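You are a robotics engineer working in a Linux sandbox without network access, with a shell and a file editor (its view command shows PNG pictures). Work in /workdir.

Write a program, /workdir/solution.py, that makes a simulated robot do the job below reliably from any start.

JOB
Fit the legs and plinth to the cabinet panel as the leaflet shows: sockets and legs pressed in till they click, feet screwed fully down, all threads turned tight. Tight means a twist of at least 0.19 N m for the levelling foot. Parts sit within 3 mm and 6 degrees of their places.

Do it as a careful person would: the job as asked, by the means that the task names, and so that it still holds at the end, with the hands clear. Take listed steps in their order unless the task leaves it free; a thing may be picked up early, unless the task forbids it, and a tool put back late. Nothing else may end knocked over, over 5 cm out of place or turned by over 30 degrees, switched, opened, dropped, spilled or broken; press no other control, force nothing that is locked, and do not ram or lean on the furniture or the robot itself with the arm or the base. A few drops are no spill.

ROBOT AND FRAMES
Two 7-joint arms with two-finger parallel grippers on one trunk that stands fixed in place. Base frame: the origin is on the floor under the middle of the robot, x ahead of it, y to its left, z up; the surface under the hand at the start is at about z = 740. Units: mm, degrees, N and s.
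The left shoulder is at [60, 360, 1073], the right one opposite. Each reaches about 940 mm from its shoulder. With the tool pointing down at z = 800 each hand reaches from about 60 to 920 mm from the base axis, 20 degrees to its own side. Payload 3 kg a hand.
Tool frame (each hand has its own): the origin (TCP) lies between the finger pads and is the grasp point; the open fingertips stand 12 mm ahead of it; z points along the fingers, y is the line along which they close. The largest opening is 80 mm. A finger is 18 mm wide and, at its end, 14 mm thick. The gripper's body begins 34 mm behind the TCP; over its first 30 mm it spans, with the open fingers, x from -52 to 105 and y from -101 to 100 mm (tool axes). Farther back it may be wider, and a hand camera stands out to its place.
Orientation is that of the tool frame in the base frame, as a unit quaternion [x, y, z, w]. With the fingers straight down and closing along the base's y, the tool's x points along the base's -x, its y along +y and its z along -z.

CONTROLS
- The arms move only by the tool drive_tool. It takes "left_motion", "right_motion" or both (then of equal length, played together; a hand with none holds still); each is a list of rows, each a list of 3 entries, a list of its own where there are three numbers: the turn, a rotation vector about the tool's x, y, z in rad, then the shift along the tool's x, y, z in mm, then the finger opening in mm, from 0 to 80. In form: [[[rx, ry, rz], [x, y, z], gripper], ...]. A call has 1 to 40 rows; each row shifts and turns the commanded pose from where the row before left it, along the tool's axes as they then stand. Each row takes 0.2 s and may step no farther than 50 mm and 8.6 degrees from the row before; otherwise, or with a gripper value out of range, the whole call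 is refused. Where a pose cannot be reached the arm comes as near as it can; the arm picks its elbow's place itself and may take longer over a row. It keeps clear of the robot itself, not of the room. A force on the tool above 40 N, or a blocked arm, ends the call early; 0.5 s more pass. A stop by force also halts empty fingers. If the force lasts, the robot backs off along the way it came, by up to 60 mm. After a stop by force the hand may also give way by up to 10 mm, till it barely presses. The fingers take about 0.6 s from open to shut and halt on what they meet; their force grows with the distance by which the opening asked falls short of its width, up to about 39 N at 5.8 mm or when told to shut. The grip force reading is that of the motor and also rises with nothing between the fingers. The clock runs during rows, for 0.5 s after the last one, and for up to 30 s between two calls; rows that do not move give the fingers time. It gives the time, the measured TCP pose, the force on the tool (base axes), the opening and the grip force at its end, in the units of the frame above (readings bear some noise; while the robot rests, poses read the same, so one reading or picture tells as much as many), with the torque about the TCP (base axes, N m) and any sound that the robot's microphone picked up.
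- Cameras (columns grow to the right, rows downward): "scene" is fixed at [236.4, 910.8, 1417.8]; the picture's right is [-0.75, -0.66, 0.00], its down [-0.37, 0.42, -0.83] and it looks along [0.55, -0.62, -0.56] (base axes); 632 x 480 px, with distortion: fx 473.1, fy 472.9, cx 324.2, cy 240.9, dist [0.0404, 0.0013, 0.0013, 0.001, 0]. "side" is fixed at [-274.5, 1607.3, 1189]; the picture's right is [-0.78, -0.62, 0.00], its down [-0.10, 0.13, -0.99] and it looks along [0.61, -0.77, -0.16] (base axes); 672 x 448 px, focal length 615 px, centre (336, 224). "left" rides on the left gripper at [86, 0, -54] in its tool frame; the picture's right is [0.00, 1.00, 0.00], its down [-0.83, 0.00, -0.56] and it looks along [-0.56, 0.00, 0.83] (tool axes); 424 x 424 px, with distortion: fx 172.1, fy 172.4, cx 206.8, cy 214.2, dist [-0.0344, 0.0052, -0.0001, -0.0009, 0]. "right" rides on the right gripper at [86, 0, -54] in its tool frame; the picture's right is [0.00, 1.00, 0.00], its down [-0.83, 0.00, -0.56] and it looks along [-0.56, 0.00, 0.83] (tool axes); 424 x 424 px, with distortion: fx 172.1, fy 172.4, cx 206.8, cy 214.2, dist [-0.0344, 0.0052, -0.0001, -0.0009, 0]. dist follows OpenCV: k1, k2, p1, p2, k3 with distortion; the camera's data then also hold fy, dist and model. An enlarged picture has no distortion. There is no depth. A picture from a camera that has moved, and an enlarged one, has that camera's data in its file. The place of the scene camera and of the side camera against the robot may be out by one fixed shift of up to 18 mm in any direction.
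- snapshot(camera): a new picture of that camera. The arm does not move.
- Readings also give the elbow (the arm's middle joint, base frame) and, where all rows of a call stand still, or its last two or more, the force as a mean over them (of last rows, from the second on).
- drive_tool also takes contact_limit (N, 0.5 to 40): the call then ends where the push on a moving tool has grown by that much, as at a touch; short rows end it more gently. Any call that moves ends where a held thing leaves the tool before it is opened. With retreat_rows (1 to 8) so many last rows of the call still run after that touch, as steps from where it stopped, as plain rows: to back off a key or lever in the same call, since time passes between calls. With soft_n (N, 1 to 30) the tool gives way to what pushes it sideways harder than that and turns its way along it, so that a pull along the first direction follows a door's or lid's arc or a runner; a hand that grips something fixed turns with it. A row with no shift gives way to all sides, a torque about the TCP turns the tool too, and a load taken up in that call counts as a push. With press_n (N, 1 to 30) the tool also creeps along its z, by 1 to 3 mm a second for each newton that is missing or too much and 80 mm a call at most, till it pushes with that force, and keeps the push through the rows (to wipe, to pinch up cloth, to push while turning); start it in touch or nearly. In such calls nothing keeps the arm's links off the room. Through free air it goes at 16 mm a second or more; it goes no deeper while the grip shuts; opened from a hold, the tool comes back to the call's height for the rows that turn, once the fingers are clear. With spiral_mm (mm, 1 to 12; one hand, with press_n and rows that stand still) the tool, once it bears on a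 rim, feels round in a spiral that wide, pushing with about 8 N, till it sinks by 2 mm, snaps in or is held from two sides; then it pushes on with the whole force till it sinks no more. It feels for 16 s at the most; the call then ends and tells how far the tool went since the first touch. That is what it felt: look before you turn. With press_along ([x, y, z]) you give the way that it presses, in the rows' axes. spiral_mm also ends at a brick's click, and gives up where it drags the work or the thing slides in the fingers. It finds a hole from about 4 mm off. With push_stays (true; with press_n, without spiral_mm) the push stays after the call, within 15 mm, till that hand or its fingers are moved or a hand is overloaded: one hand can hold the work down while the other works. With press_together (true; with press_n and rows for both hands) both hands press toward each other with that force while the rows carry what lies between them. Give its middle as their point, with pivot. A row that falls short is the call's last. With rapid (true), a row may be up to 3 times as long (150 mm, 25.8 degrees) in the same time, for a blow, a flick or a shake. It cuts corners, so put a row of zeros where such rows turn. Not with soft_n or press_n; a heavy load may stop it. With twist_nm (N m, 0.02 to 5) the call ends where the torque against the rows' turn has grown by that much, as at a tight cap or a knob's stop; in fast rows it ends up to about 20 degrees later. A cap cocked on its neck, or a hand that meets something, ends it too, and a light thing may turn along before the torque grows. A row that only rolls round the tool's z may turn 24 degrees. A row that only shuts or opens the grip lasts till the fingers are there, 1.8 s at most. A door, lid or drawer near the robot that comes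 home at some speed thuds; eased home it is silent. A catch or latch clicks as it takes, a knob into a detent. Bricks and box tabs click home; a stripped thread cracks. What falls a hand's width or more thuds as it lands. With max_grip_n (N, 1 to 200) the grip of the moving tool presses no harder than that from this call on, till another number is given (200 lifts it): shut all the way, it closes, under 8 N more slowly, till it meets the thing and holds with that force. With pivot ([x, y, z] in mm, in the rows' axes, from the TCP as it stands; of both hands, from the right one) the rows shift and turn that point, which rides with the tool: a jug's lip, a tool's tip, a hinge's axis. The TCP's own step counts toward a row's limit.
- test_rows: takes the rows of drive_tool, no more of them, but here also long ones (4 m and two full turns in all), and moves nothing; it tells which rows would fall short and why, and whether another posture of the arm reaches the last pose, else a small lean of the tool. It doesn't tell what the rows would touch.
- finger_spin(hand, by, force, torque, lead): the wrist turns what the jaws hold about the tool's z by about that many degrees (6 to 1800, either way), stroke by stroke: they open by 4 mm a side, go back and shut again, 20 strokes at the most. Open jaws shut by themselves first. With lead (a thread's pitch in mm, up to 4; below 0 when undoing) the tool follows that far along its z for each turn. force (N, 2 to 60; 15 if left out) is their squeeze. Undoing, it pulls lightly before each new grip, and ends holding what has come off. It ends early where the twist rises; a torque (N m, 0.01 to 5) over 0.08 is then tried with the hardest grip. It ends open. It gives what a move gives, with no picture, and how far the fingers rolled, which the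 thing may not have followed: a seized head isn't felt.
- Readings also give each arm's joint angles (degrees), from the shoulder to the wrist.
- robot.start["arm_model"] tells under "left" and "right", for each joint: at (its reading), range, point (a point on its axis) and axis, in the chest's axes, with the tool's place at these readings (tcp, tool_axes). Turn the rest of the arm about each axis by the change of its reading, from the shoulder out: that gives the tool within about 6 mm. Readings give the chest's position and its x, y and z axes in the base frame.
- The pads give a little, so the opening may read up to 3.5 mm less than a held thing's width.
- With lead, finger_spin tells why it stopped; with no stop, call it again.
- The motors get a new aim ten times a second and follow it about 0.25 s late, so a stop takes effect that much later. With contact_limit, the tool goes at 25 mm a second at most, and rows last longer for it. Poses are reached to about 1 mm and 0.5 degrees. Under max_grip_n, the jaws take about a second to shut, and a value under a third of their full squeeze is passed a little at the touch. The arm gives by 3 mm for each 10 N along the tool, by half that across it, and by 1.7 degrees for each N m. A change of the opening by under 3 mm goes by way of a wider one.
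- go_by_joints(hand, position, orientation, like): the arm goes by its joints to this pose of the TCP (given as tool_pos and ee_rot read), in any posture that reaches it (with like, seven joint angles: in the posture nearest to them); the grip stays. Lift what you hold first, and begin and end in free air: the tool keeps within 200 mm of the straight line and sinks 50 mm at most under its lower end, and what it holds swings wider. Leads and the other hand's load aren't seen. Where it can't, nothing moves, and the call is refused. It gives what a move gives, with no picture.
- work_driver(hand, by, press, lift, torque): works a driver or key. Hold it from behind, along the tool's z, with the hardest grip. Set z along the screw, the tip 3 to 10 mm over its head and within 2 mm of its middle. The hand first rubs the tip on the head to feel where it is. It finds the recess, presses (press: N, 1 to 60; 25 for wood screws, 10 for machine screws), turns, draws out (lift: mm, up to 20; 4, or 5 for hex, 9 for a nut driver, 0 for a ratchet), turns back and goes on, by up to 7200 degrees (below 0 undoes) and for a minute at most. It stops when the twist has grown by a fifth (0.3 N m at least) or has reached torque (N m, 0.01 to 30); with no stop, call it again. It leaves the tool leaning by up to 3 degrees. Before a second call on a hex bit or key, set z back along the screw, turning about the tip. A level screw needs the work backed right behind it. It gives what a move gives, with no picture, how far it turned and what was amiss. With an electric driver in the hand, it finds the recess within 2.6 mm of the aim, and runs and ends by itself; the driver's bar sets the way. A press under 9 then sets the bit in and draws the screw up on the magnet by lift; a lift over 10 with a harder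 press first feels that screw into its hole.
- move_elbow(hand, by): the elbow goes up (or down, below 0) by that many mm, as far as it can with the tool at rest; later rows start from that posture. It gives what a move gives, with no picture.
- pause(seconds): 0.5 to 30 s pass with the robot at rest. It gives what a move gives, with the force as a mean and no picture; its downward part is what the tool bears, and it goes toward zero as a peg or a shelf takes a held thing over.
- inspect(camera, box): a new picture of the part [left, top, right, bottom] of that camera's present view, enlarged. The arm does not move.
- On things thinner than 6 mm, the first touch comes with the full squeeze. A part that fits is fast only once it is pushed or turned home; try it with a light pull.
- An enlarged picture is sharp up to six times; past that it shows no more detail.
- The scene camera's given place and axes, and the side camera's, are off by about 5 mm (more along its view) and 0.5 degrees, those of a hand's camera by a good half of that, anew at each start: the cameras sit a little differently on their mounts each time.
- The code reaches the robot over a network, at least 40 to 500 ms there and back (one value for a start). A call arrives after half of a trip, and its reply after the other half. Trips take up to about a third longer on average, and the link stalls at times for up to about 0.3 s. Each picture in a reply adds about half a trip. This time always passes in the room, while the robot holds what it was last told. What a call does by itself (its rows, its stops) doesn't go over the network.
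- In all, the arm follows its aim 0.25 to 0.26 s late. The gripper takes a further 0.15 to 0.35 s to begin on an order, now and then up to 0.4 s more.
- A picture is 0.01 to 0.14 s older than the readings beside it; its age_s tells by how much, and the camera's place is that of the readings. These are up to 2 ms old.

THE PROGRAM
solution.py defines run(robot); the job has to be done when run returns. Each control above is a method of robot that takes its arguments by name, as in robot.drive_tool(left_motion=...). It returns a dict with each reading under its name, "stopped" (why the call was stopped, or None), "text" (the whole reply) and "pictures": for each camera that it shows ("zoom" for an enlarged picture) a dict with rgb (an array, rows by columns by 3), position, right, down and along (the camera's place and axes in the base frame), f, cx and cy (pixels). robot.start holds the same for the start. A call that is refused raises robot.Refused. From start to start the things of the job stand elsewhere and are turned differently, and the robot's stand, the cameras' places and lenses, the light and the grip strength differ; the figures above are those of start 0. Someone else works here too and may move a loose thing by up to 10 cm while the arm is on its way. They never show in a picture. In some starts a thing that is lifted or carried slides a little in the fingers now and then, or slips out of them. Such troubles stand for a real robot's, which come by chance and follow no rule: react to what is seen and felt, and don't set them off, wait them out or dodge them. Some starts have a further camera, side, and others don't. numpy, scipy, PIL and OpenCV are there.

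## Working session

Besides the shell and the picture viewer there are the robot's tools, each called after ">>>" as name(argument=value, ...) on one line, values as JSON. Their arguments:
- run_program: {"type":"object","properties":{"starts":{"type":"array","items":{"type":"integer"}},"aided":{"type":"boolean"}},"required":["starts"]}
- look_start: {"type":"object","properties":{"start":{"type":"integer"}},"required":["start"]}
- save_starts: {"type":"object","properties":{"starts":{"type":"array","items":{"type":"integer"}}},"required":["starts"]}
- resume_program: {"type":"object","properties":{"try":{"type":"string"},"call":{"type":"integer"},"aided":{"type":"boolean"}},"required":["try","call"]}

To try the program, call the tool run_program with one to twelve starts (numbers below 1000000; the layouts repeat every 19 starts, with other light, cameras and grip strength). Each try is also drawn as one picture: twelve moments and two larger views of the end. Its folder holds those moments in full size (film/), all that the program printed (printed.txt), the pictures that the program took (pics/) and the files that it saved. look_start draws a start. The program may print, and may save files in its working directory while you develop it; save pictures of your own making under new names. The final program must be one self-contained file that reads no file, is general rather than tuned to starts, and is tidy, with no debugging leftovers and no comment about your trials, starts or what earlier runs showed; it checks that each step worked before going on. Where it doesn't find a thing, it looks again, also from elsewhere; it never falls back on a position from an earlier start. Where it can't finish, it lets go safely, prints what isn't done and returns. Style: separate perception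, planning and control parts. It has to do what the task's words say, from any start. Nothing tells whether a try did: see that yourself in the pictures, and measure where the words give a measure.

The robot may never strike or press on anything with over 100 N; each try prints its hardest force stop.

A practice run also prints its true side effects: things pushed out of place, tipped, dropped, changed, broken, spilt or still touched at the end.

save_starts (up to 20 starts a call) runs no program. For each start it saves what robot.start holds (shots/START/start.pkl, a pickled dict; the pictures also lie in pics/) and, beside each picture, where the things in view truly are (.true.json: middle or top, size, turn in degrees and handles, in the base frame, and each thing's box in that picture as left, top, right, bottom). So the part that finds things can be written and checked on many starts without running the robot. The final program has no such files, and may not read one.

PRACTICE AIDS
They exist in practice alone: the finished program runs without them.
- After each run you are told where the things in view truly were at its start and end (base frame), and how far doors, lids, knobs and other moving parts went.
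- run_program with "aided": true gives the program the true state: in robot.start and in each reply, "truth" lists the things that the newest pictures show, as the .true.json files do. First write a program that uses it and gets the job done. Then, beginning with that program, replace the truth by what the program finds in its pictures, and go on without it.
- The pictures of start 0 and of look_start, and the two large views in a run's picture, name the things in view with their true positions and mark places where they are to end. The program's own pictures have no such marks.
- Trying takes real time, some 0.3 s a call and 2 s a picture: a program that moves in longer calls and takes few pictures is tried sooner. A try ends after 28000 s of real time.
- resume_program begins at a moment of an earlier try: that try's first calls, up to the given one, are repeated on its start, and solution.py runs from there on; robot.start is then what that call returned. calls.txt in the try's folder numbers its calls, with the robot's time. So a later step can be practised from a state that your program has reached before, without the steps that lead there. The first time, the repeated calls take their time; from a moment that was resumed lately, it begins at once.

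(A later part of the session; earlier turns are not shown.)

```bash
cd /workdir && sed -n 1,300p dev/src/e_job.py
```

```text
# ======================================================================================
# The job
# ======================================================================================

PARKING = {"left": (430, 560, 1080), "right": (420, -520, 1080)}
LOOKOUTS = {"left": [(660, 520, 1020), (760, 380, 1020), (680, 200, 1020)],
            "right": [(660, -20, 1020), (740, -120, 1020), (620, -130, 1020)]}
LOOKOUT_CHANGES = [((0, 0, 0), 0), ((20, 70, -30), 40), ((20, -70, -30), -40)]
CALIBRATION_VIEWS = {"left": [(70, 230, -15), (0, 200, 15), (-80, 210, 0), (-160, 210, 0)],
                     "right": [(20, 210, 0), (85, 200, 15), (150, 210, 0)]}
SEARCH_AREA = (540, -300), (1000, 780)
STRAY_AREA = (530, -500), (965, 900)
PLINTH_STATIONS = (2, 3)
NUDGES = [np.zeros(3)] + [heading(angle) * 1.3 for angle in (0, 180, 90, 270)]
THREAD_PITCH, FOOT_TORQUE = 3.0, 0.28
PAD_TWIST = 2.0
ATTEMPTS = 6


class Missing(Failure):
    """A part is not where it was last seen."""


class Job:
    def __init__(self, robot):
        self.arms = self.left, self.right = Arm(robot, "left"), Arm(robot, "right")
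        self.reaches = [arm.reach for arm in self.arms]
        self.bench = Bench()
        self.lookout_changes = itertools.cycle(LOOKOUT_CHANGES)

    # ---- getting about

    def go(self, arm, goal):
        route = plan_route(arm.reach, arm.aim, goal, arm.width, arm.load, self.bench.obstacles(), self.bench.table)
        if arm.load:
            arm.move(*route, step=32, rest=0)
        else:
            arm.move(*route, step=45)

    def park(self, arm):
        if apart(arm.aim.p, PARKING[arm.side]) > 20:
            self.go(arm, tool_pose(PARKING[arm.side], *((0,) if arm.load is None else attitude(arm.aim))))

    def travel(self, arm, goal):
        self.park(self.right if arm is self.left else self.left)
        self.go(arm, goal)

    def rise(self, arm, height):
        arm.move(arm.reach.pulled_in(arm.aim.raised(height)), step=15)

    def release(self, arm, opening, height):
        """Open the fingers and draw them back along the tool."""
        arm.load = None
        arm.grip(opening)
        arm.move(arm.aim.shifted(-arm.aim.R[:, 2] * height), step=15)

    # ---- looking

    def look(self, arm, points=None, things=()):
        """A view that knows of the load and these things as standing in the way."""
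        view = arm.look(points)
        view.screens += [(thing.shape, thing.pose) for thing in things if thing.shape in SPECS]
        if arm.load:
            view.screens.append((arm.load.shape, arm.pose * arm.load.pose))
        return view

    def close_up(self, arm, shape, pose):
        others = [thing for thing in self.bench.obstacles()
                  if thing.shape is not shape or np.linalg.norm(thing.pose.p - pose.p) > 20]
        return self.look(arm, np.vstack([pose(shape.points) + shift for shift in circle(8, 0, 4)]), others)

    def tour(self, arm, poses, points=None, things=()):
        views = []
        for pose in poses:
            self.travel(arm, pose)
            views.append(self.look(arm, points, things))
        return views

    def look_around(self, arm, change, things=()):
        shift, yaw = change
        if not arm.load:
            arm.opening = 80.0
        return self.tour(arm, [tool_pose(np.add(place, shift), yaw) for place in LOOKOUTS[arm.side]], None, things)

    def touch_panel(self):
        """Take the panel's height by touch."""
        arm, panel = self.left, self.bench.panel
        tool = tool_pose(panel.p + UP * FINGERTIP, 0)
        arm.opening = 0.0
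        self.travel(arm, tool.raised(40))
        arm.move(tool.raised(12))
        if arm.feel(tool.raised(-12), 5) < 2:
            raise Failure("the panel is not under the fingers")
        self.bench.panel = panel.raised(arm.pose.p[2] - tool.p[2])
        self.rise(arm, 20)
        arm.opening = 80.0

    def calibrate_camera(self, arm, panel_doubt):
        views = self.tour(arm, [viewpoint(arm.reach, self.bench.panel.p, *view) for view in CALIBRATION_VIEWS[arm.side]])
        panel = find_panel(views[-1:], self.bench.panel.p - 300, self.bench.panel.p + 300, self.bench.panel.p[2])
        if panel is None or apart(panel.p, self.bench.panel.p) < 15:
            panel = self.bench.panel
        for reach in (14, 3):
            sightings = sight_holes(panel, views, reach)
            if len(sightings) < 12:
                raise Failure("the panel's holes do not show clearly")
            mount, panel, error = calibrate(panel, sightings, panel_doubt)
            for view in views:
                view.camera = view.given * mount
        if error > 0.6:
            raise Failure("the views of the panel do not agree")
        arm.mount, self.bench.panel = mount, panel

    def survey(self):
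        """Find the panel, check both cameras against its holes, and find the parts as they are laid out."""
        self.bench, change = Bench(), next(self.lookout_changes)
        bench, left_views = self.bench, self.look_around(self.left, change)
        bench.panel = find_panel(left_views, *SEARCH_AREA, TABLE + PANEL_THICKNESS)
        if bench.panel is None:
            raise Failure("the panel is not in sight")
        self.touch_panel()
        self.calibrate_camera(self.left, 20)
        self.calibrate_camera(self.right, 0.2)
        for view in left_views:
            view.camera = view.given * self.left.mount
        right_views = self.look_around(self.right, change)
        tops = {shape: bench.table + SPECS[shape].lying for shape in SIGNATURES}
        found = [Thing(shape, pose) for shape, pose in find_parts(tops, left_views + right_views, *SEARCH_AREA)
                 if not bench.on_panel(pose.p)]
        things = [Thing(PLINTH, self.seek_plinth(right_views))]
        for shape in SIGNATURES:
            alike = [thing for thing in found if thing.shape is shape][:KIT[shape]]
            if len(alike) < KIT[shape] and shape in (SOCKET, LEG):
                raise Failure(f"a {shape.name} is not in sight")
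            things += alike
        bench.racks = racks_under(things, bench.table)
        for thing in things:
            bench.add(thing.shape, thing.pose)
        self.seek_lacking()

    def seek_plinth(self, views):
        pose = find_plinth(views, (580, -440), (900, 0), self.bench.table + SPECS[PLINTH].lying)
        if pose is None:
            raise Failure("the plinth is not in sight")
        return refine(PLINTH, pose, views, (5, 5, 5, 0, 0, 2), (6, 4, 3, 2))[0]

    def seek_lacking(self):
        """Look for the parts that have fallen or been moved."""
        bench = self.bench
        for shape in bench.lacking([arm.load for arm in self.arms if arm.load]):
            change = next(self.lookout_changes)
            if shape is PLINTH:
                bench.add(PLINTH, self.seek_plinth(self.look_around(self.right, change)))
                continue
            views = [view for arm in self.arms for view in self.look_around(arm, change, bench.obstacles())]
            if not any(self.examine(shape, place) for place in strays(shape, views, *STRAY_AREA, bench.table)):
                raise Failure(f"a {shape.name} is not in sight")

    def examine(self, shape, place):
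        """Look at a place from three sides; if such a part lies there, note how."""
        bench, length = self.bench, SPECS[shape].length
        arm = min(self.arms, key=lambda arm: apart(place, arm.reach.shoulder))
        outward, radius = bearing(place - arm.reach.shoulder), 40 + length / 2
        space = place + np.vstack([circle(radius, -20, 8), circle(0.7 * radius, 35, 8), UP * length])
        if not arm.load:
            arm.opening = 80.0
        poses = [viewpoint(arm.reach, place, outward + side, 220, 22) for side in (-80, 0, 80)]
        pose, quality = Tumbled(shape, self.tour(arm, poses, space, bench.obstacles()), bench.floor).find(place)
        if quality < 0.28 or any(thing.distance(Thing(shape, pose).middle) < 0 for thing in bench.loose):
            return False
        bench.add(shape, pose)
        return True

    def find_panel_again(self, reach, spin):
        bench = self.bench
        views = self.tour(self.left, [viewpoint(self.left.reach, bench.panel.p, 0, 330)])
        pose, quality = locate(bench.assembly_shape(), bench.panel, views, reach, spin)
        if quality < 0.3:
            raise Failure("the panel is not where it was left")
        bench.panel = pose

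    def sight(self, arm, shape, guess, spin=0.0, reach=7.0):
        pose, quality = locate(shape, guess, [self.close_up(arm, shape, guess)], reach, spin)
        if quality < 0.3:
            raise Missing(f"the {shape.name} is not where it was expected")
        return pose

    def check_load(self, arm):
        load = arm.load
        guess = arm.pose * load.pose
        pose, quality = locate_held(load.shape, guess, arm.look(guess(load.shape.points * 1.1)))
        if quality < 0.25:
            raise Failure(f"the {load.shape.name} does not show in the fingers")
        load.pose = arm.pose.inverse() * pose

    # ---- loose parts

    def final_grasp(self, arm, thing):
        return plan_grasp(arm.reach, thing, self.bench.obstacles(thing), self.bench.table)

    def close_on(self, arm, grasp):
        """Bring the fingers round a part and shut them; gives the tool's pose at that moment."""
        name = grasp.thing.shape.name
        arm.move(grasp.back(28), step=20)
        arm.home_in(grasp.back(17), 1.8)
        if arm.feel(grasp.tool, 6, step=5) > 3.5:
            raise Missing(f"the fingers met something on their way to the {name}")
        tool = arm.pose
        arm.grip(0)
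        if abs(arm.width - grasp.width) > 3.5:
            raise Missing(f"the fingers did not close on the {name}")
        return tool

    def pick(self, arm, grasp):
        thing = grasp.thing
        arm.opening = grasp.opening
        self.travel(arm, grasp.back(48))
        try:
            seen = self.sight(arm, thing.shape, thing.pose, {CLIP: 12, SOCKET: 4, PLINTH: 2}.get(thing.shape, 0))
            if thing.shape is PLINTH:
                seen = seen * Pose(((seen.inverse() * thing.pose).p[0], 0, 0))
            grasp = grasp.moved(seen)
            tool = self.close_on(arm, grasp)
        except Missing:
            self.bench.loose.remove(thing)
            raise
        self.bench.loose.remove(thing)
        arm.grasp, arm.load = grasp, Grasp(grasp.thing, tool).load
        self.rise(arm, 20)

    def set_down(self, arm, pose):
        """Lower the load till it touches at this pose and let go; if it is not upright, see how it comes to lie."""
        load, tool = arm.load, pose * arm.load.pose.inverse()
        self.travel(arm, tool.raised(28))
        arm.close_in(tool, (25, 22))
        if arm.feel(tool.raised(-7), 3) < 1:
            raise Failure(f"there is nothing under the {load.shape.name}")
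        rest = arm.pose * load.pose
        rest = Thing(load.shape, rest.raised(pose.p[2] - rest.p[2]))
        if pose.tilt < 1:
            self.bench.add(rest.shape, rest.pose)
        self.release(arm, arm.grasp.opening, arm.grasp.overhang + 40)
        if pose.tilt >= 1 and not self.examine(rest.shape, rest.middle):
            raise Missing(f"the {rest.shape.name} is not where it was put")

    def put_back(self, arm):
        if arm.load:
            self.set_down(arm, arm.grasp.thing.pose)

    def plinth(self):
        return next(thing for thing in self.bench.loose if thing.shape is PLINTH)

    def pick_plinth(self):
        grasp = self.final_grasp(self.right, self.plinth())
        if grasp is None:
            raise Failure("there is no room to grasp the plinth")
        self.pick(self.right, grasp)

    def move_plinth_aside(self):
        """Stand the plinth beyond everything else, unless it is there already; gives whether it was moved."""
        bench, pose = self.bench, self.plinth().pose
        if apart(pose.p, bench.racks[-1].pose.p) > 110:
            return False
        edge = min(thing.pose.p[1] for thing in bench.loose + bench.racks)
        self.pick_plinth()
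        self.set_down(self.right, Pose.level((pose.p[0], edge - 150, bench.table + SPECS[PLINTH].length), pose.yaw))
        return True

    def relay(self, thing, reserved=()):
        """Move a part, and right it, toward where the left hand can take it; gives whether there was a way."""
        plan = plan_relay(self.reaches, thing, self.bench, reserved)
        if plan:
            reach, grasp, pose = plan
            arm = self.arms[self.reaches.index(reach)]
            self.pick(arm, grasp)
            self.set_down(arm, pose)
        return bool(plan)

    def make_room(self, thing, reserved=()):
        """Move something that keeps the hands from this part; gives whether anything was moved."""
        keep_out = Thing(Shape("space", [Cylinder(130, -200, 200)]), Pose(thing.middle))
        for other in in_the_way(self.reaches, thing, self.bench) or ():
            if self.move_plinth_aside() if other.shape is PLINTH else self.relay(other, [*reserved, keep_out]):
                return True
        return self.move_plinth_aside()

    def clear_away(self, thing, reserved=()):
        while not self.relay(thing, reserved):
            if not self.make_room(thing, reserved):
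                raise Failure(f"a {thing.shape.name} cannot be moved out of the way")

    def work_toward(self, shape):
        """Take such a part in the left hand or do one thing that helps to; those that have fallen come first."""
        things = sorted((thing for thing in self.bench.loose if thing.shape is shape),
                        key=lambda thing: apart(thing.pose.p, self.left.reach.shoulder))
        fallen = [thing for thing in things if thing.pose.tilt > 1 or self.bench.on_panel(thing.middle)]
        for group in (fallen, [thing for thing in things if thing not in fallen]):
            grasp = next(filter(None, (self.final_grasp(self.left, thing) for thing in group)), None)
            if grasp:
                return self.pick(self.left, grasp)
```

```bash
cd /workdir && sed -n 300,600p dev/src/e_job.py
```

```text
                return self.pick(self.left, grasp)
            if any(self.relay(thing) for thing in group):
                return None
        if not any(self.make_room(thing) for thing in things):
            raise Failure(f"no {shape.name} can be brought within reach")

    def fetch(self, shape):
        """Have a part of this shape in the left hand, grasped so that it can be fitted."""
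        for arm in self.arms:
            if arm.load and not (arm.load.shape is shape and arm.grasp.final):
                self.put_back(arm)
        for _ in range(10):
            if self.left.load:
                return
            self.work_toward(shape)
        raise Failure(f"no {shape.name} could be fetched")

    # ---- fitting

    def sight_station(self, base, station):
        """Look at the holes or the part at this station and correct the panel's place by it."""
        bench = self.bench
        guess = bench.panel * Pose(STATIONS[station]) if base is HOLE_PAIR else bench.seat(base, station)
        bench.panel = bench.panel.shifted(self.sight(self.left, base, guess).p - guess.p)

    def line_up(self, shape, station, base, drop):
        """Hold the load above its base on the panel, look at both, and give the tool pose that seats it."""
        arm, bench = self.left, self.bench
        seat = bench.seat(shape, station)
        tool = tool_for(arm.reach, seat, arm.load)
        if tool is None:
            raise Failure(f"the place of the {shape.name} is out of reach")
        turned = seat.inverse() * tool * arm.load.pose
        self.travel(arm, arm.reach.pulled_in(tool.raised(drop + SPECS[shape].hover)))
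        self.check_load(arm)
        self.sight_station(base, station)
        return bench.seat(shape, station) * turned * arm.load.pose.inverse()

    def enter(self, tool, drop, slack):
        """Lower the load the last drop mm, to within slack of tool, feeling about if it lands on the rim.

        A socket that will not go in is taken to have its pegs the other way round.
        """
        arm = self.left
        arm.close_in(tool, (drop + 22, drop + 12, drop + 6))
        arm.heard = ""
        for nudge in NUDGES:
            arm.settle(tool.shifted(nudge).raised(drop + 3), 0.25)
            if arm.feel(tool.shifted(nudge), 7) > slack:
                arm.press(11)
            if arm.pose.p[2] - tool.p[2] < slack:
                return
            arm.move(Pose(arm.pose.p + UP * 4, arm.aim.R))
        self.rise(arm, drop + 20)
        if arm.load.shape is SOCKET:
            arm.load.pose = arm.load.pose * Pose.level((0, 0, 0), 90)
        raise Failure(f"the {arm.load.shape.name} did not go in")

    def click_in(self, shape, station, base, drop):
        """Push a part in; gives whether it clicked at its proper depth."""
        arm, bench = self.left, self.bench
        self.fetch(shape)
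        tool = self.line_up(shape, station, base, drop)
        self.enter(tool, drop, 8.5)
        arm.press(26)
        arm.relax()
        bench.panel = bench.panel.shifted((arm.pose.p - tool.p) * [1, 1, 0])
        bench.mark_fitted(shape, station)
        home = "snap" in arm.heard and abs(arm.pose.p[2] - tool.p[2]) < 2
        self.release(arm, SPECS[shape].opening, SPECS[shape].depth + 24)
        return home

    def press_home(self, shape, station, force, opening=0.0):
        """Push on a fitted part with the fingertips; their height then tells whether it is home."""
        arm = self.left
        top = self.bench.seat(shape, station)
        tool = tool_pose(top.p + UP * FINGERTIP, top.yaw + 90 * round((attitude(arm.aim)[0] - top.yaw) / 90))
        if apart(arm.aim.p, tool.p) > 10 or arm.aim.p[2] > tool.p[2] + 25:
            tool = tool_pose(tool.p, top.yaw + 180)
            self.travel(arm, tool.raised(40))
        arm.move(tool.raised(14))
        arm.grip(opening)
        arm.feel(tool.raised(-3 - force / 1.6), force, step=1.2)
        excess = arm.pose.p[2] - tool.p[2]
        self.rise(arm, 45)
        if abs(excess) > 1.8:
            raise Failure(f"the {shape.name} stands {excess:.1f} mm too high")

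    def fit_socket(self, station):
        if (SOCKET, station) not in self.bench.fitted:
            self.click_in(SOCKET, station, HOLE_PAIR, 11)
        self.press_home(SOCKET, station, 25, opening=12)

    def fit_first_socket(self):
        """Fit the socket by which the panel can be pulled to where both hands can work on it."""
        drag = plan_drag(self.left.reach, self.bench, [station for _, station in self.bench.fitted] or range(4))
        if drag is None:
            raise Failure("the panel is out of reach")
        self.fit_socket(drag.station)

    def move_panel(self):
        arm, bench = self.left, self.bench
        drag = plan_drag(arm.reach, bench, [station for _, station in bench.fitted])
        if drag is None:
            raise Failure("the panel is out of reach")
        for arm_with_load in self.arms:
            self.put_back(arm_with_load)
        for thing in drag.blockers:
            self.clear_away(thing, [Thing(PANEL, pose) for pose in drag.path[::4] + drag.path[-1:]])
        arm.opening = SPECS[SOCKET].opening
        self.travel(arm, (bench.panel * drag.handle).raised(50))
        self.sight_station(SOCKET, drag.station)
        self.close_on(arm, Grasp(Thing(SOCKET, bench.seat(SOCKET, drag.station)), bench.panel * drag.handle))
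        path = panel_path(bench.panel, drag.path[-1], drag.pivot_x)
        twist = np.clip(wrap(path[-1].yaw - bench.panel.yaw) / 4, -PAD_TWIST, PAD_TWIST)
        try:
            arm.move(*[(pose * drag.handle).turned(UP * twist).raised(1) for pose in path], rest=0, contact_limit=25)
        finally:
            pulled = arm.pose.turned(-UP * twist) * drag.handle.inverse()
            bench.panel = Pose.level((*pulled.p[:2], bench.panel.p[2]), pulled.yaw)
        self.release(arm, SPECS[SOCKET].opening, 45)
        self.find_panel_again(20, 8)

    def free_the_parts(self):
        """Move the parts that the legs would shut in."""
        for arm in self.arms:
            self.put_back(arm)
        for _ in range(3):
            if not any(self.relay(thing, self.bench.finished()) for thing in shut_in(self.reaches, self.bench)):
                return

    def fit_leg(self, station):
        if (LEG, station) in self.bench.fitted or not self.click_in(LEG, station, SOCKET, 20):
            self.press_home(LEG, station, 20)
        else:
            self.rise(self.left, 20)

    def sight_clip(self, station):
        arm, seat = self.left, self.bench.seat(CLIP, station)
        self.travel(arm, viewpoint(arm.reach, seat.p, seat.yaw + 180, 210, 10))
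        return self.sight(arm, CLIP, seat, 12)

    def fit_clip(self, station):
        arm = self.left
        if (CLIP, station) not in self.bench.fitted:
            self.fetch(CLIP)
            free_fall = SPECS[LEG].seated - SPECS[CLIP].seated - 31
            tool = self.line_up(CLIP, station, LEG, free_fall + 49).raised(free_fall)
            arm.move(tool.raised(56), step=20)
            self.enter(tool, 19, 4)
            self.release(arm, 50, 60)
            self.bench.mark_fitted(CLIP, station)
        self.sight_clip(station)

    def fit_foot(self, station):
        arm, spec = self.left, SPECS[FOOT]
        if (FOOT, station) in self.bench.fitted:
            tool = tool_pose(self.bench.seat(FOOT, station).p - UP * 2, 0)
            arm.opening = spec.opening
            self.travel(arm, tool.raised(50))
            arm.feel(tool, 6, step=5)
        else:
            self.fetch(FOOT)
            tool = self.line_up(FOOT, station, LEG, 28)
            self.enter(tool.raised(8), 20, 10)
            self.bench.mark_fitted(FOOT, station)
            slide, arm.load = arm.load.pose.p[2] + spec.depth, None
            if slide > 3:
                arm.grip(spec.opening)
                arm.move(arm.aim.raised(-slide), step=5)
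        tight = any(arm.screw(1800, FOOT_TORQUE, THREAD_PITCH) for _ in range(3))
        self.release(arm, 80, 30)
        if not tight:
            raise Failure("the foot did not come tight")
        self.press_home(FOOT, station, 5)

    def plinth_seat(self):
        """The plinth's seat as the heads of the two clips give it."""
        heads = [self.sight_clip(station)([CLIP_REACH, 0, 0]) for station in PLINTH_STATIONS]
        middle = Pose.level((heads[0] + heads[1]) / 2, bearing(heads[0] - heads[1]))
        return middle * Pose((0, -6.5, SPECS[PLINTH].seated - SPECS[CLIP].seated))

    def watch_plinth(self, guess):
        """The plinth's pose as the left camera sees it from across the panel."""
        view = self.close_up(self.left, PLINTH, guess)
        view.screens.append((HAND_SHAPE, self.right.pose))
        pose, quality = locate_board(guess, view)
        if quality < 0.3:
            raise Failure("the plinth does not show where it should be")
        if self.right.load:
            self.right.load.pose = self.right.pose.inverse() * pose
        return pose

    def leave_plinth(self, seat):
        self.release(self.right, 30, 50)
        self.bench.add(PLINTH, seat)
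        pose = self.watch_plinth(seat)
        if not is_seated(pose, seat):
            self.plinth().pose = pose
            raise Failure("the plinth did not stay in its place")
        self.bench.loose.remove(self.plinth())
        self.bench.mark_fitted(PLINTH, 0)

    def fit_plinth(self):
        """Bring the plinth down beside the feet, lay it against the clips' heads, and slide it down on them."""
        arm = self.right
        seat = self.plinth_seat()
        along, inward = seat.R[:, 0], seat.R[:, 1]
        if not arm.load:
            self.pick_plinth()
        self.travel(arm, seat.shifted(-inward * 35).raised(30) * arm.load.pose.inverse())
        self.go(self.left, viewpoint(self.left.reach, seat.p - UP * 70, bearing(-inward), 240, 30))
        self.watch_plinth(arm.pose * arm.load.pose)
        for nudge in (0, 1.3, -1.3):
            for gap, gain in ((15, 0.5), (9, 0.5), (5, 0.35)):
                arm.settle(seat.shifted(-inward * gap).raised(30) * arm.load.pose.inverse(), gain)
            self.watch_plinth(arm.pose * arm.load.pose)
            tool = seat.shifted(along * nudge + inward) * arm.load.pose.inverse()
            arm.settle(tool.raised(28), 0)
            arm.feel(tool.raised(-2), 6)
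            if is_seated(self.watch_plinth(arm.pose * arm.load.pose), seat):
                arm.move(Pose(arm.pose.p - inward * 0.5, arm.aim.R))
                return self.leave_plinth(seat)
            arm.move(tool.raised(32), step=5)
        arm.move(tool.shifted(-inward * 35).raised(32), step=10)
        raise Failure("the plinth did not slide onto the clips")

    # ---- the whole

    def steps(self):
        yield "finding the parts", self.survey
        yield "the first socket", self.fit_first_socket
        yield "moving the panel", self.move_panel
        yield "freeing the parts", self.free_the_parts
        for name, fit, stations in (("socket", self.fit_socket, range(4)), ("leg", self.fit_leg, (2, 0, 3, 1)),
                                    ("clip", self.fit_clip, PLINTH_STATIONS), ("foot", self.fit_foot, (2, 0, 3, 1))):
            for station in stations:
                yield f"{name} {station + 1}", functools.partial(fit, station)
        yield "the plinth", self.fit_plinth

    def withdraw(self, arm):
        """Lift a hand clear, opening it if it is not carrying anything."""
        if arm.aim.p[2] < 1000:
            if not arm.load and arm.opening == 0:
                arm.grip(min(80.0, arm.width + 12))
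            self.rise(arm, min(120, 1000 - arm.aim.p[2]))

    def attempt(self, name, step):
        """Do a step; after a trouble, draw back, look at everything again and repeat it."""
        for count in range(ATTEMPTS):
            try:
                if count:
                    self.withdraw(self.left)
                    self.withdraw(self.right)
                    if step != self.survey:
                        self.find_panel_again(120, 40)
                        self.seek_lacking()
                step()
                return True
            except Failure as trouble:
                print(f"{name}: {trouble}")
        return False

    def work(self):
        """Do the steps in their order; gives the names of those that are not done."""
        steps = list(self.steps())
        for done, (name, step) in enumerate(steps):
            if not self.attempt(name, step):
                return [name for name, _ in steps[done:]]
        return []

    def finish(self):
        """Put back what is still held and take both hands away."""
        for arm in self.arms:
            for action in (self.withdraw, self.put_back, self.withdraw, self.park):
                try:
                    action(arm)
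                except Failure as trouble:
                    print(f"clearing the {arm.side} hand: {trouble}")


def run(robot):
    job = Job(robot)
    not_done = job.work()
    job.finish()
    print("Not done: " + ", ".join(not_done) if not_done else "All parts are fitted.")
```

```bash
cd /workdir && cat dev/src/b_perc.py
```

```text
# ======================================================================================
# Perception
# ======================================================================================

def fingers(width):
    """What the fingers and the palm hide from the hand's camera, in the tool frame."""
    half = width / 2
    solids = [Box((-60, -110, -90), (36, 110, -32))]
    for side in (-1, 1):
        for reach, thick, back, front in ((11, 17, -14, 14), (15, 34, -36, -8)):
            inner, outer = sorted((side * (half - 1.5), side * (half + thick)))
            solids.append(Box((-reach, inner, back), (reach, outer, front)))
    return Shape("fingers", solids)


class View:
    """One picture of a hand's camera; mount corrects the camera's given place."""

    def __init__(self, picture, tool, width, mount=None):
        self.rgb = np.asarray(picture["rgb"], np.float32)
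        u, _, v = np.linalg.svd(np.array([picture["right"], picture["down"], picture["along"]], float).T)
        self.given = Pose(picture["position"], u @ v)
        self.camera = self.given * (mount or Pose())
        self.focal = np.array([picture["f"], picture.get("fy", picture["f"])], float)
        self.centre = np.array([picture["cx"], picture["cy"]], float)
        self.dist = np.array(picture.get("dist", np.zeros(5)), float)
        self.screens = [(fingers(width), tool)]
        self.light = self.rgb.mean(2)
        self.linear = cv2.GaussianBlur((self.rgb / 255) ** 2.2, (0, 0), 0.8)
        self.warmth = np.log((self.rgb[..., 0] + 10) / (self.rgb[..., 2] + 10))
        self._fields = {}

    def project(self, points, camera=None):
        q = (camera or self.camera).inverse()(points)
        depth = np.maximum(q[..., 2], 1e-3)
        x, y = np.clip(q[..., 0] / depth, -2.5, 2.5), np.clip(q[..., 1] / depth, -2.5, 2.5)
        k1, k2, p1, p2, k3 = self.dist
        r = x * x + y * y
        gain = 1 + r * (k1 + r * (k2 + r * k3))
        return np.stack([x * gain + 2 * p1 * x * y + p2 * (r + 2 * x * x),
                         y * gain + p1 * (r + 2 * y * y) + 2 * p2 * x * y], -1) * self.focal + self.centre

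    def pixel_size(self, point):
        return max(self.camera.inverse()(point)[2], 20.0) / self.focal[0]

    def sees(self, points, margin=3):
        flat = points.reshape(-1, 3)
        pixels = self.project(flat)
        seen = ((pixels > margin) & (pixels < np.array(self.light.shape[::-1]) - 1 - margin)).all(1)
        for shape, pose in self.screens:
            local = pose.inverse()
            seen[seen] = ~shape.hides(local(flat[seen]), local(self.camera.p))
        return seen.reshape(points.shape[:-1])

    def grain(self, blur):
        """Edge strength and direction of every pixel, as a vector of twice the edge's angle."""
        blur = round(max(blur, 0.7), 1)
        if blur not in self._fields:
            xx = yy = xy = 0.0
            for channel in (np.log(self.light + 20), self.warmth * 0.7):
                gy, gx = np.gradient(cv2.GaussianBlur(channel, (0, 0), blur) * blur)
                xx, yy, xy = xx + gx * gx, yy + gy * gy, xy + gx * gy
            size = np.sqrt(xx + yy) + 1e-6
            self._fields[blur] = np.dstack([xx - yy, 2 * xy]) / (size * (size + 0.04))[..., None]
        return self._fields[blur]


def sample(image, pixels):
    pixels = pixels.astype(np.float32)
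    return cv2.remap(image, pixels[..., 0], pixels[..., 1], cv2.INTER_LINEAR)


def project_outline(shape, pose, view, step):
    """The part's visible edge points (its own frame), their pixels and the normals there."""
    points, tangents = shape.outline(pose.inverse()(view.camera.p), step)
    seen = view.sees(pose(points))
    points, tangents = points[seen], tangents[seen]
    pixels = view.project(pose(points))
    along = view.project(pose(points + tangents)) - pixels
    length = np.linalg.norm(along, axis=1)
    keep = length > 0.15 / view.pixel_size(pose.p)
    return points[keep], pixels[keep], along[keep, ::-1] * [-1, 1] / length[keep, None]


def search(shape, pose, views, shifts, yaws, step):
    """The pose, among those shifted and turned so, whose outline lies best on the pictures' edges."""
    best, best_score = pose, -np.inf
    for yaw in yaws:
        turned = pose.turned(UP * yaw)
        total, count = np.zeros(len(shifts)), 1
        for view in views:
            points, _, normals = project_outline(shape, turned, view, max(2.0, 2 * step))
            if len(points):
                pixels = view.project(turned(points)[None] + shifts[:, None])
                grain = sample(view.grain(0.55 * step / view.pixel_size(pose.p)), pixels)
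                total += (grain[..., 0] @ (normals[:, 0] ** 2 - normals[:, 1] ** 2)
                          + grain[..., 1] @ (2 * normals[:, 0] * normals[:, 1]))
                count += len(points)
        if total.max() / count > best_score:
            best, best_score = turned.shifted(shifts[total.argmax()]), total.max() / count
    return best, best_score


def nearest_edges(view, pixels, normals, reach):
    """Offset (pixels, along the normal) and weight of the clearest edge near each pixel."""
    steps = np.arange(-np.ceil(reach) - 2, np.ceil(reach) + 2.01, 0.5)
    line = pixels[:, None] + steps[None, :, None] * normals[:, None]
    profile = sum(sample(view.linear, line + side * normals[:, None, ::-1] * [-1, 1]) for side in (-1, 0, 1)) / 3
    slope = np.linalg.norm(profile[:, 2:] - profile[:, :-2], axis=2)
    slope /= np.linalg.norm(profile, axis=2).mean(1, keepdims=True) + 0.025
    left, middle, right, steps = slope[:, :-2], slope[:, 1:-1], slope[:, 2:], steps[2:-2]
    peak = (middle >= left) & (middle > right) & (abs(steps) <= reach)
    choice = (peak * np.sqrt(middle) * np.exp(-(steps / reach) ** 2)).argmax(1)
    rows = np.arange(len(pixels))
    a, b, c = left[rows, choice], middle[rows, choice], right[rows, choice]
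    offset = steps[choice] + 0.25 * (a - c) / np.minimum(a - 2 * b + c, -1e-9) * peak[rows, choice]
    return offset, peak[rows, choice] * b * b / (b * b + 0.05 ** 2)


def refine(shape, pose, views, freedom, reaches=(1.5, 1.0, 0.6, 0.6)):
    """Pull the outline onto the edges. freedom: expected errors of x, y, z and of the turns about them."""
    freedom = np.array(freedom, float)
    start, change, quality = pose, np.zeros(6), 0.0
    for reach in reaches:
        rows, offsets, weights, scales = [], [], [], []
        for view in views:
            size = view.pixel_size(pose.p)
            points, pixels, normals = project_outline(shape, pose, view, max(1.0, 2 * size))
            if len(points) == 0:
                continue
            offset, weight = nearest_edges(view, pixels, normals, max(reach / size, 1.5))
            moves = [pose.shifted(axis * 0.1) for axis in np.eye(3)] + [pose.turned(axis * 0.1) for axis in np.eye(3)]
            rows.append(np.stack([((view.project(m(points)) - pixels) * normals).sum(1) * 10 for m in moves], 1))
            offsets.append(offset)
            weights.append(weight)
            scales.append(np.full(len(points), max(0.5 * reach / size, 0.8)))
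        if not rows:
            return pose, 0.0
        rows, offsets, weights, scales = np.vstack(rows) * freedom, *map(np.concatenate, (offsets, weights, scales))
        step = np.zeros(6)
        for _ in range(5):
            agreement = weights / (1 + ((offsets - rows @ step) / scales) ** 2) ** 2
            weighted = rows * (agreement / scales ** 2 * 0.3)[:, None]
            step = np.linalg.solve(weighted.T @ rows + np.eye(6), weighted.T @ offsets - change)
        change += step
        pose = start.shifted((change * freedom)[:3]).turned((change * freedom)[3:])
        quality = float(agreement.mean())
    return pose, quality


def steps(reach, step):
    return np.arange(-np.ceil(reach / step), np.ceil(reach / step) + 1) * step


def grid(reach, step):
    return np.stack(np.meshgrid(steps(reach, step), steps(reach, step), [0.0]), -1).reshape(-1, 3)


def locate(shape, guess, views, reach=6.0, spin=0.0):
    """Pose and quality (0 to 1) of a level part within reach mm and spin degrees of the guess."""
    pose, step, freedom = guess, max(1.0, reach / 12), (3, 3, 0, 0, 0, 5 if spin else 0)
    while step > 0.4:
        yaw_step = np.degrees(1.5 * step / shape.radius)
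        pose, _ = search(shape, pose, views, grid(reach, step), steps(spin, yaw_step), max(step, 0.7))
        reach, spin, step = 1.5 * step, min(spin, 1.2 * yaw_step), step / 2
    return refine(shape, pose, views, freedom)


def locate_held(shape, guess, view):
    """Pose and quality of a part in the fingers, which may have slid down or swung a little."""
    spin = 2 if shape.period else 0
    held, held_score = search(shape, guess, [view], grid(2, 0.5), (0,), 0.7)
    slides = np.vstack([grid(1, 0.5) - UP * drop for drop in np.arange(2, 16, 0.5)])
    slid, slid_score = search(shape, guess, [view], slides, (0,), 0.7)
    if slid_score > 1.1 * held_score:
        return refine(shape, slid, [view], (0.5, 0.5, 2, 1.5, 1.5, spin))
    return refine(shape, held, [view], (1.5, 1.5, 0.6, 1, 1, spin))


def locate_board(guess, view):
    """Pose and quality of the plinth, which may have slid or swung in its own plane."""
    shifts = grid(16, 1)[:, [0, 2, 1]] @ guess.R.T
    swings = [guess.turned(guess.R[:, 1] * angle) for angle in steps(8, 1)]
    pose, _ = max((search(PLINTH, swung, [view], shifts, (0,), 1.2) for swung in swings), key=lambda fit: fit[1])
    return refine(PLINTH, pose, [view], (3, 0, 3, 0, 3, 0), (4, 2.5, 1.5, 1, 1))


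def is_seated(pose, seat):
    return np.linalg.norm(pose.p - seat.p) < 3 and pose.angle_to(seat) < 1.5


class Plan:
    """A level grid over the table, onto which pictures are laid."""

    def __init__(self, low, high, step):
        self.step = step
        self.xy = np.stack(np.meshgrid(np.arange(low[0], high[0], step), np.arange(low[1], high[1], step),
                                       indexing="ij"), -1)

    def lay(self, view, image, z):
        points = np.dstack([self.xy, np.full(self.xy.shape[:2], z)])
        return sample(image, view.project(points)), view.sees(points)

    def ring(self, image, inner, outer):
        radius = np.hypot(*np.meshgrid(steps(outer, self.step), steps(outer, self.step)))
        kernel = ((radius >= inner) & (radius <= outer)).astype(np.float32)
        return cv2.filter2D(image.astype(np.float32), -1, kernel / kernel.sum())

    def peaks(self, score, floor, spacing, most):
        score, found = score.copy(), []
        while len(found) < most and score.max() > floor:
            xy = self.xy.reshape(-1, 2)[score.argmax()]
            found.append(xy)
            score[np.linalg.norm(self.xy - xy, axis=2) < spacing] = floor
        return found


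def find_panel(views, low, high, top):
    """The panel by its pattern of holes; the yellow tape tells its front from its back."""
    plan = Plan(low, high, 1.5)
    total, count = 0.0, 0.5
    for view in views:
        light, seen = plan.lay(view, np.log(view.light + 10), top)
        around = cv2.morphologyEx(light, cv2.MORPH_OPEN, np.ones((3, 3)))
        rim = np.min([np.roll(around, np.round(heading(a)[:2] * 6.5).astype(int), (0, 1))
                      for a in range(0, 360, 45)], 0)
        total, count = total + np.clip(rim - plan.ring(light, 0, 3), 0, 1) * seen, count + seen
    spots = np.array(plan.peaks(total / count, 0.15, 12, 30)).reshape(-1, 2)
    best, best_score = None, 4.0
    for (a, b), (i, j) in itertools.product(itertools.permutations(spots, 2), ((0, 3), (4, 7), (0, 4), (3, 7))):
        if abs(apart(a, b) - apart(HOLES[i], HOLES[j])) < 7:
            pose = Pose.level((*(a + b) / 2, top), bearing(b - a) - bearing(HOLES[j] - HOLES[i]))
            pose = pose * Pose(-(HOLES[i] + HOLES[j]) / 2)
            gaps = np.linalg.norm(pose(HOLES)[:, None, :2] - spots, axis=2).min(1)
            score = np.exp(-(gaps / 6) ** 2).sum()
            if score > best_score:
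                best, best_score = pose, score
    if best is None:
        return None
    flipped = best * Pose.level((0, STATIONS[0, 1] + STATIONS[2, 1], 0), 180)
    return max((best, flipped), key=lambda pose: tape_contrast(pose, views))


def tape_contrast(panel, views):
    strips = np.array([[(u, v, 0) for u in np.linspace(-140, 140, 29)] for v in (112.0, 92.0)])
    contrasts = [0.0]
    for view in views:
        colour = sample(view.rgb, view.project(panel(strips)))
        yellow = np.log(colour + 10) @ [-1, 2, -1]
        contrasts += list((yellow[0] - yellow[1])[view.sees(panel(strips)).all(0)])
    return float(np.median(contrasts))


def sight_holes(panel, views, reach):
    """(view, hole, pixel) for every hole that shows clearly."""
    sightings = []
    for view, station in itertools.product(views, STATIONS):
        if not view.sees(panel(station + rectangle(PEG_SPACING + 7, 7, 0))).all():
            continue
        pair, _ = locate(HOLE_PAIR, panel * Pose(station), [view], reach)
        for offset in np.array([[-PEG_SPACING, 0, 0], [PEG_SPACING, 0, 0]]):
            hole, quality = refine(HOLE, pair * Pose(offset), [view], (3, 3, 0, 0, 0, 0))
            if quality > 0.4:
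                sightings.append((view, station + offset, view.project(hole.p)))
    return sightings


def calibrate(panel, sightings, panel_doubt):
    """How the camera really sits on the hand, the panel's pose, and the error left (mm)."""
    def unpack(x):
        return Pose(x[:3], turn(x[3:6])), panel.shifted(x[6:9]).turned(UP * x[9])

    def misses(x):
        mount, pose = unpack(x)
        return np.array([(view.project(pose(hole), view.given * mount) - pixel) * view.pixel_size(pose(hole))
                         for view, hole, pixel in sightings])

    spread = np.r_[4, 4, 4, 0.5, 0.5, 0.5, panel_doubt, panel_doubt, 0.1, panel_doubt / 2]
    x = optimize.least_squares(lambda x: np.r_[misses(x).ravel() / 0.2, x / spread], np.zeros(10), loss="soft_l1").x
    return (*unpack(x), float(np.median(np.linalg.norm(misses(x), axis=1))))


SIGNATURES = {
    SOCKET: (-25, (0, 24), [(39, 46)]),
    LEG: (0, (0, 8), [(15, 22)]),
    CLIP: (0, (16.5, 21), [(0, 12), (25, 30)]),
    FOOT: (0, (0, 22), [(30, 36)]),
}


def grey_spots(shape, top, views, low, high):
    """Places where the pictures agree on a grey patch of the part's size against the warm wood."""
    level, patch, surrounds = SIGNATURES[shape]
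    plan = Plan(np.subtract(low, 50), np.add(high, 50), 2.0)
    total, count = 0.0, 0.5
    for view in views:
        warmth, seen = plan.lay(view, view.warmth, top + level)
        contrast = np.min([plan.ring(warmth, *ring) for ring in surrounds], 0) - plan.ring(warmth, *patch)
        seen = plan.ring(seen, *surrounds[-1]) > 0.97
        total, count = total + np.tanh(contrast / 0.25) * seen, count + seen
    inside = ((plan.xy >= low) & (plan.xy <= high)).all(2)
    return plan.peaks(total / count * inside, 0.1, 25, 12)


def find_parts(tops, views, low, high):
    """(shape, pose) of the parts between low and high, the clearest first; tops gives each shape's height."""
    candidates = []
    for shape, top in tops.items():
        for xy in grey_spots(shape, top, views, low, high):
            pose = Pose((*xy, top))
            near = sorted((view for view in views if view.sees(pose(circle(25, 0, 8))).all()),
                          key=lambda view: apart(view.camera.p, xy))[:3]
            if shape.period:
                pose, _ = search(shape, pose, near, grid(4, 2), np.arange(0, shape.period, 8.0), 2.0)
            scores = []
            for view in near:
                single, _ = search(shape, pose, [view], grid(7, 1), (0,), 1.0)
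                scores.append(search(shape, single, [view], grid(1, 0.5), (-4, 0, 4) if shape.period else (0,), 1.0))
            if scores:
                fit = Pose(np.mean([found.p for found, _ in scores], 0), pose.R)
                candidates.append((shape, fit, sum(score for _, score in scores) / (len(scores) + 0.3)))
    parts = []
    for shape, pose, quality in sorted(candidates, key=lambda candidate: -candidate[2]):
        if quality > 0.26 and all(apart(pose.p, other.p) > 35 for _, other in parts):
            parts.append((shape, pose))
    return parts


def find_plinth(views, low, high, top):
    """The upright plinth by its green face; its y axis points to the side that bears the brackets."""
    face = [(x, 6, z) for x in (-140, -60, 0, 60, 140) for z in (-8, -50, -132)]
    around = ([(x, 6, z) for x in (-162, 162) for z in (-10, -70, -130)]
              + [(x, y, z) for x in (-130, 0, 130) for y, z in ((-4, 0), (19, -146))])
    signs = np.r_[np.ones(len(face)), -np.ones(len(around))]
    plan = Plan(low, high, 8.0)
    places = np.dstack([plan.xy, np.full(plan.xy.shape[:2], top)]).reshape(-1, 1, 3)
    greens = [cv2.GaussianBlur(np.clip(np.log((v.rgb[..., 1] + 10) / (v.rgb[..., 0] + 10)) / 0.08 + 0.3, 0, 1), (0, 0), 2)
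              for v in views]
    best, best_score = None, 0.4 * len(face)
    for yaw in range(-180, 180, 6):
        pose = Pose.level((0, 0, 0), yaw)
        score = np.zeros(len(places))
        for view, green in zip(views, greens):
            facing = (view.camera.p - places[:, 0]) @ pose.R[:, 1] > 30
            if facing.any():
                score[facing] += sample(green, view.project(places[facing] + pose(face + around))) @ signs
        if score.max() > best_score:
            best, best_score = pose.shifted(places[score.argmax(), 0]), score.max()
    if best is None:
        return None
    pose, _ = locate(PLINTH, best, views, 12, 8)
    spots = np.array([[(x, 9, z) for x in (-112, -98, 98, 112)] for z in (-98, -65)], float)
    shades = [sample(view.light, view.project(pose(spots))) for view in views
              if pose.inverse()(view.camera.p)[1] > 80]
    darker = [bracket / board for shade in shades for bracket, board in shade.T if bracket * board > 0]
    return pose.turned(UP * 180) if darker and np.median(darker) > 0.85 else pose


def silhouettes(view, placed):
    """The pixels that these (shape, pose) cover, with a small margin."""
    mask = np.zeros(view.light.shape, np.uint8)
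    for shape, pose in placed:
        for solid in shape.whole.solids:
            hull = cv2.convexHull(view.project(pose(solid.surface(12))).astype(np.int32))
            cv2.fillConvexPoly(mask, hull, 1)
            cv2.polylines(mask, [hull], True, 1, int(np.clip(5 / view.pixel_size(pose.p), 3, 20)))
    return mask > 0


def part_colour(view, shape):
    """For every pixel, from 0 to 1: is it as grey (and, but for a clip, as dark) as the part?"""
    warmth, wood = cv2.GaussianBlur(view.warmth, (0, 0), 1), np.percentile(view.warmth, 85)
    if shape is CLIP:
        return special.expit((wood - 0.2 - warmth) / 0.03) * (view.rgb[..., 0] < 250)
    shade = np.log(view.light / np.percentile(view.light, 70) + 0.02)
    return special.expit((wood - 0.2 - warmth - 0.1 * np.maximum(shade + 0.5, -1)) / 0.03) * special.expit(-(shade + 0.2) / 0.05)


def strays(shape, views, low, high, height):
    """Places where the pictures show the part's colour and no known thing accounts for it."""
    plan = Plan(low, high, 3.0)
    colours = [(part_colour(view, shape), silhouettes(view, view.screens)) for view in views]
    scores = []
    for z in (height + 14, height + 32):
        total, count = 0.0, 0.0
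        for view, (colour, known) in zip(views, colours):
            free, seen = plan.lay(view, (~known).astype(np.float32), z)
            total = total + plan.lay(view, colour.astype(np.float32), z)[0] * free * seen
            count = count + free * seen
        scores.append(plan.ring(total, 0, 20) / (plan.ring(count, 0, 20) + 0.7))
    return [np.array([*xy, height + 20]) for xy in plan.peaks(np.max(scores, 0), 0.12, 60, 4)]


class Tumbled:
    """Finds the pose of a part that lies anyhow: first within its coloured patch in each view, then by edges."""

    def __init__(self, shape, views, floor):
        self.shape, self.views, self.floor = shape.whole, views, floor
        self.rests = [rest[0] for rest in SPECS[shape].rests]
        self.random = np.random.default_rng(0)
        self.middle = -UP * SPECS[shape].length / 2
        skin = self.shape.surface(7)
        skin = skin[self.shape.distance(skin) > -0.1]
        self.skin = skin[self.random.permutation(len(skin))[:160]] - self.middle
        self.maps = []
        for view in views:
            known = silhouettes(view, view.screens)
            coloured = (part_colour(view, shape) > 0.5) & ~known
            gap = cv2.distanceTransform((~coloured).astype(np.uint8), cv2.DIST_L2, 3) * view.pixel_size(view.camera.p - UP * 280)
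            self.maps.append(np.sqrt(1 + np.minimum(gap, np.where(known, 2, 40))).astype(np.float32) - 1)

    def misfit(self, places, turns):
        points = places[:, None] + self.skin @ turns.transpose(0, 2, 1)
        outside = sum(cv2.remap(gaps, *np.moveaxis(view.project(points).astype(np.float32), 2, 0), cv2.INTER_LINEAR,
                                borderMode=cv2.BORDER_CONSTANT, borderValue=1.5).mean(1)
                      for view, gaps in zip(self.views, self.maps))
        return outside / len(self.views) + 0.05 * np.maximum(self.floor(points) - points[..., 2] - 1, 0).max(1)

    def attitudes(self, tilt):
        if tilt is None:
            return Rotation.random(6000, self.random).as_matrix()
        yaws, spins = self.random.uniform(0, 360, (2, 1500))
        if self.shape.period == 90:
            spins -= spins % 90
        return Rotation.from_euler("ZXZ", np.stack([yaws, np.full_like(yaws, tilt), spins], 1), degrees=True).as_matrix()

    def coarse(self, near, tilt=None):
        """The poses, of this tilt or of any, that lie best within the coloured patches."""
        turns = self.attitudes(tilt)
        places = near + self.random.normal(0, 18, (len(turns), 3)) * [1, 1, 0]
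        points = places[:, None] + self.skin @ turns.transpose(0, 2, 1)
        places[:, 2] += (self.floor(points) - points[..., 2]).max(1)
        best = np.argsort(self.misfit(places, turns))[:len(turns) // 100]
        places, turns, tries = places[best], turns[best], 24
        freedom = [0.7, 0.7, 0.7, 2, 2, 2] if tilt is None else [0.7, 0.7, 0.3, 0, 0, 2]
        for spread in np.geomspace(8, 0.5, 16):
            change = self.random.normal(0, spread, (len(best), tries, 6)) * freedom * (np.arange(tries) > 0)[:, None]
            moved = (places[:, None] + change[..., :3]).reshape(-1, 3)
            turned = turn(change[..., 3:].reshape(-1, 3)) @ np.repeat(turns, tries, 0)
            chosen = self.misfit(moved, turned).reshape(-1, tries).argmin(1) + np.arange(len(best)) * tries
            places, turns = moved[chosen], turned[chosen]
        poses = []
        for index in np.argsort(self.misfit(places, turns)):
            pose = Pose(places[index], turns[index]) * Pose(-self.middle)
            if all(self.differ(pose, other) for other in poses):
                poses.append(pose)
        return poses[:8 if tilt is None else 3]

    def differ(self, a, b):
        spin = abs(wrap((a.inverse() * b).yaw, self.shape.period)) if self.shape.period else 0
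        return spin > 15 or np.linalg.norm(a.p - b.p) > 6 or a.R[:, 2] @ b.R[:, 2] < np.cos(np.radians(10))

    def rated(self, pose):
        edges = search(self.shape, pose, self.views, np.zeros((1, 3)), (0,), 1.0)[1]
        return edges - 0.5 * self.misfit(pose(self.middle)[None], pose.R[None])[0]

    def fitted(self, pose, reaches):
        return refine(self.shape, pose, self.views, (4, 4, 4, 6, 6, 6), reaches)[0]

    def find(self, near):
        """The part's pose and how well it fits (0 to 1); the ways in which it can rest are tried first."""
        found = []
        for tilts in (self.rests, [None], [None]):
            starts = [pose for tilt in tilts for pose in self.coarse(near, tilt)]
            pose = max((self.fitted(pose, (4, 3, 2, 1.5, 1)) for pose in starts), key=self.rated)
            spins = {SOCKET.whole: (0, 90), LEG.whole: range(0, 90, 3)}.get(self.shape, (0,))
            pose = max((pose * Pose.level((0, 0, 0), spin) for spin in spins), key=self.rated)
            found.append(self.fitted(pose, (1, 0.6)))
            if self.rated(found[-1]) > 0.42:
                break
        pose = max(found, key=self.rated)
        return pose, self.rated(pose)
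```

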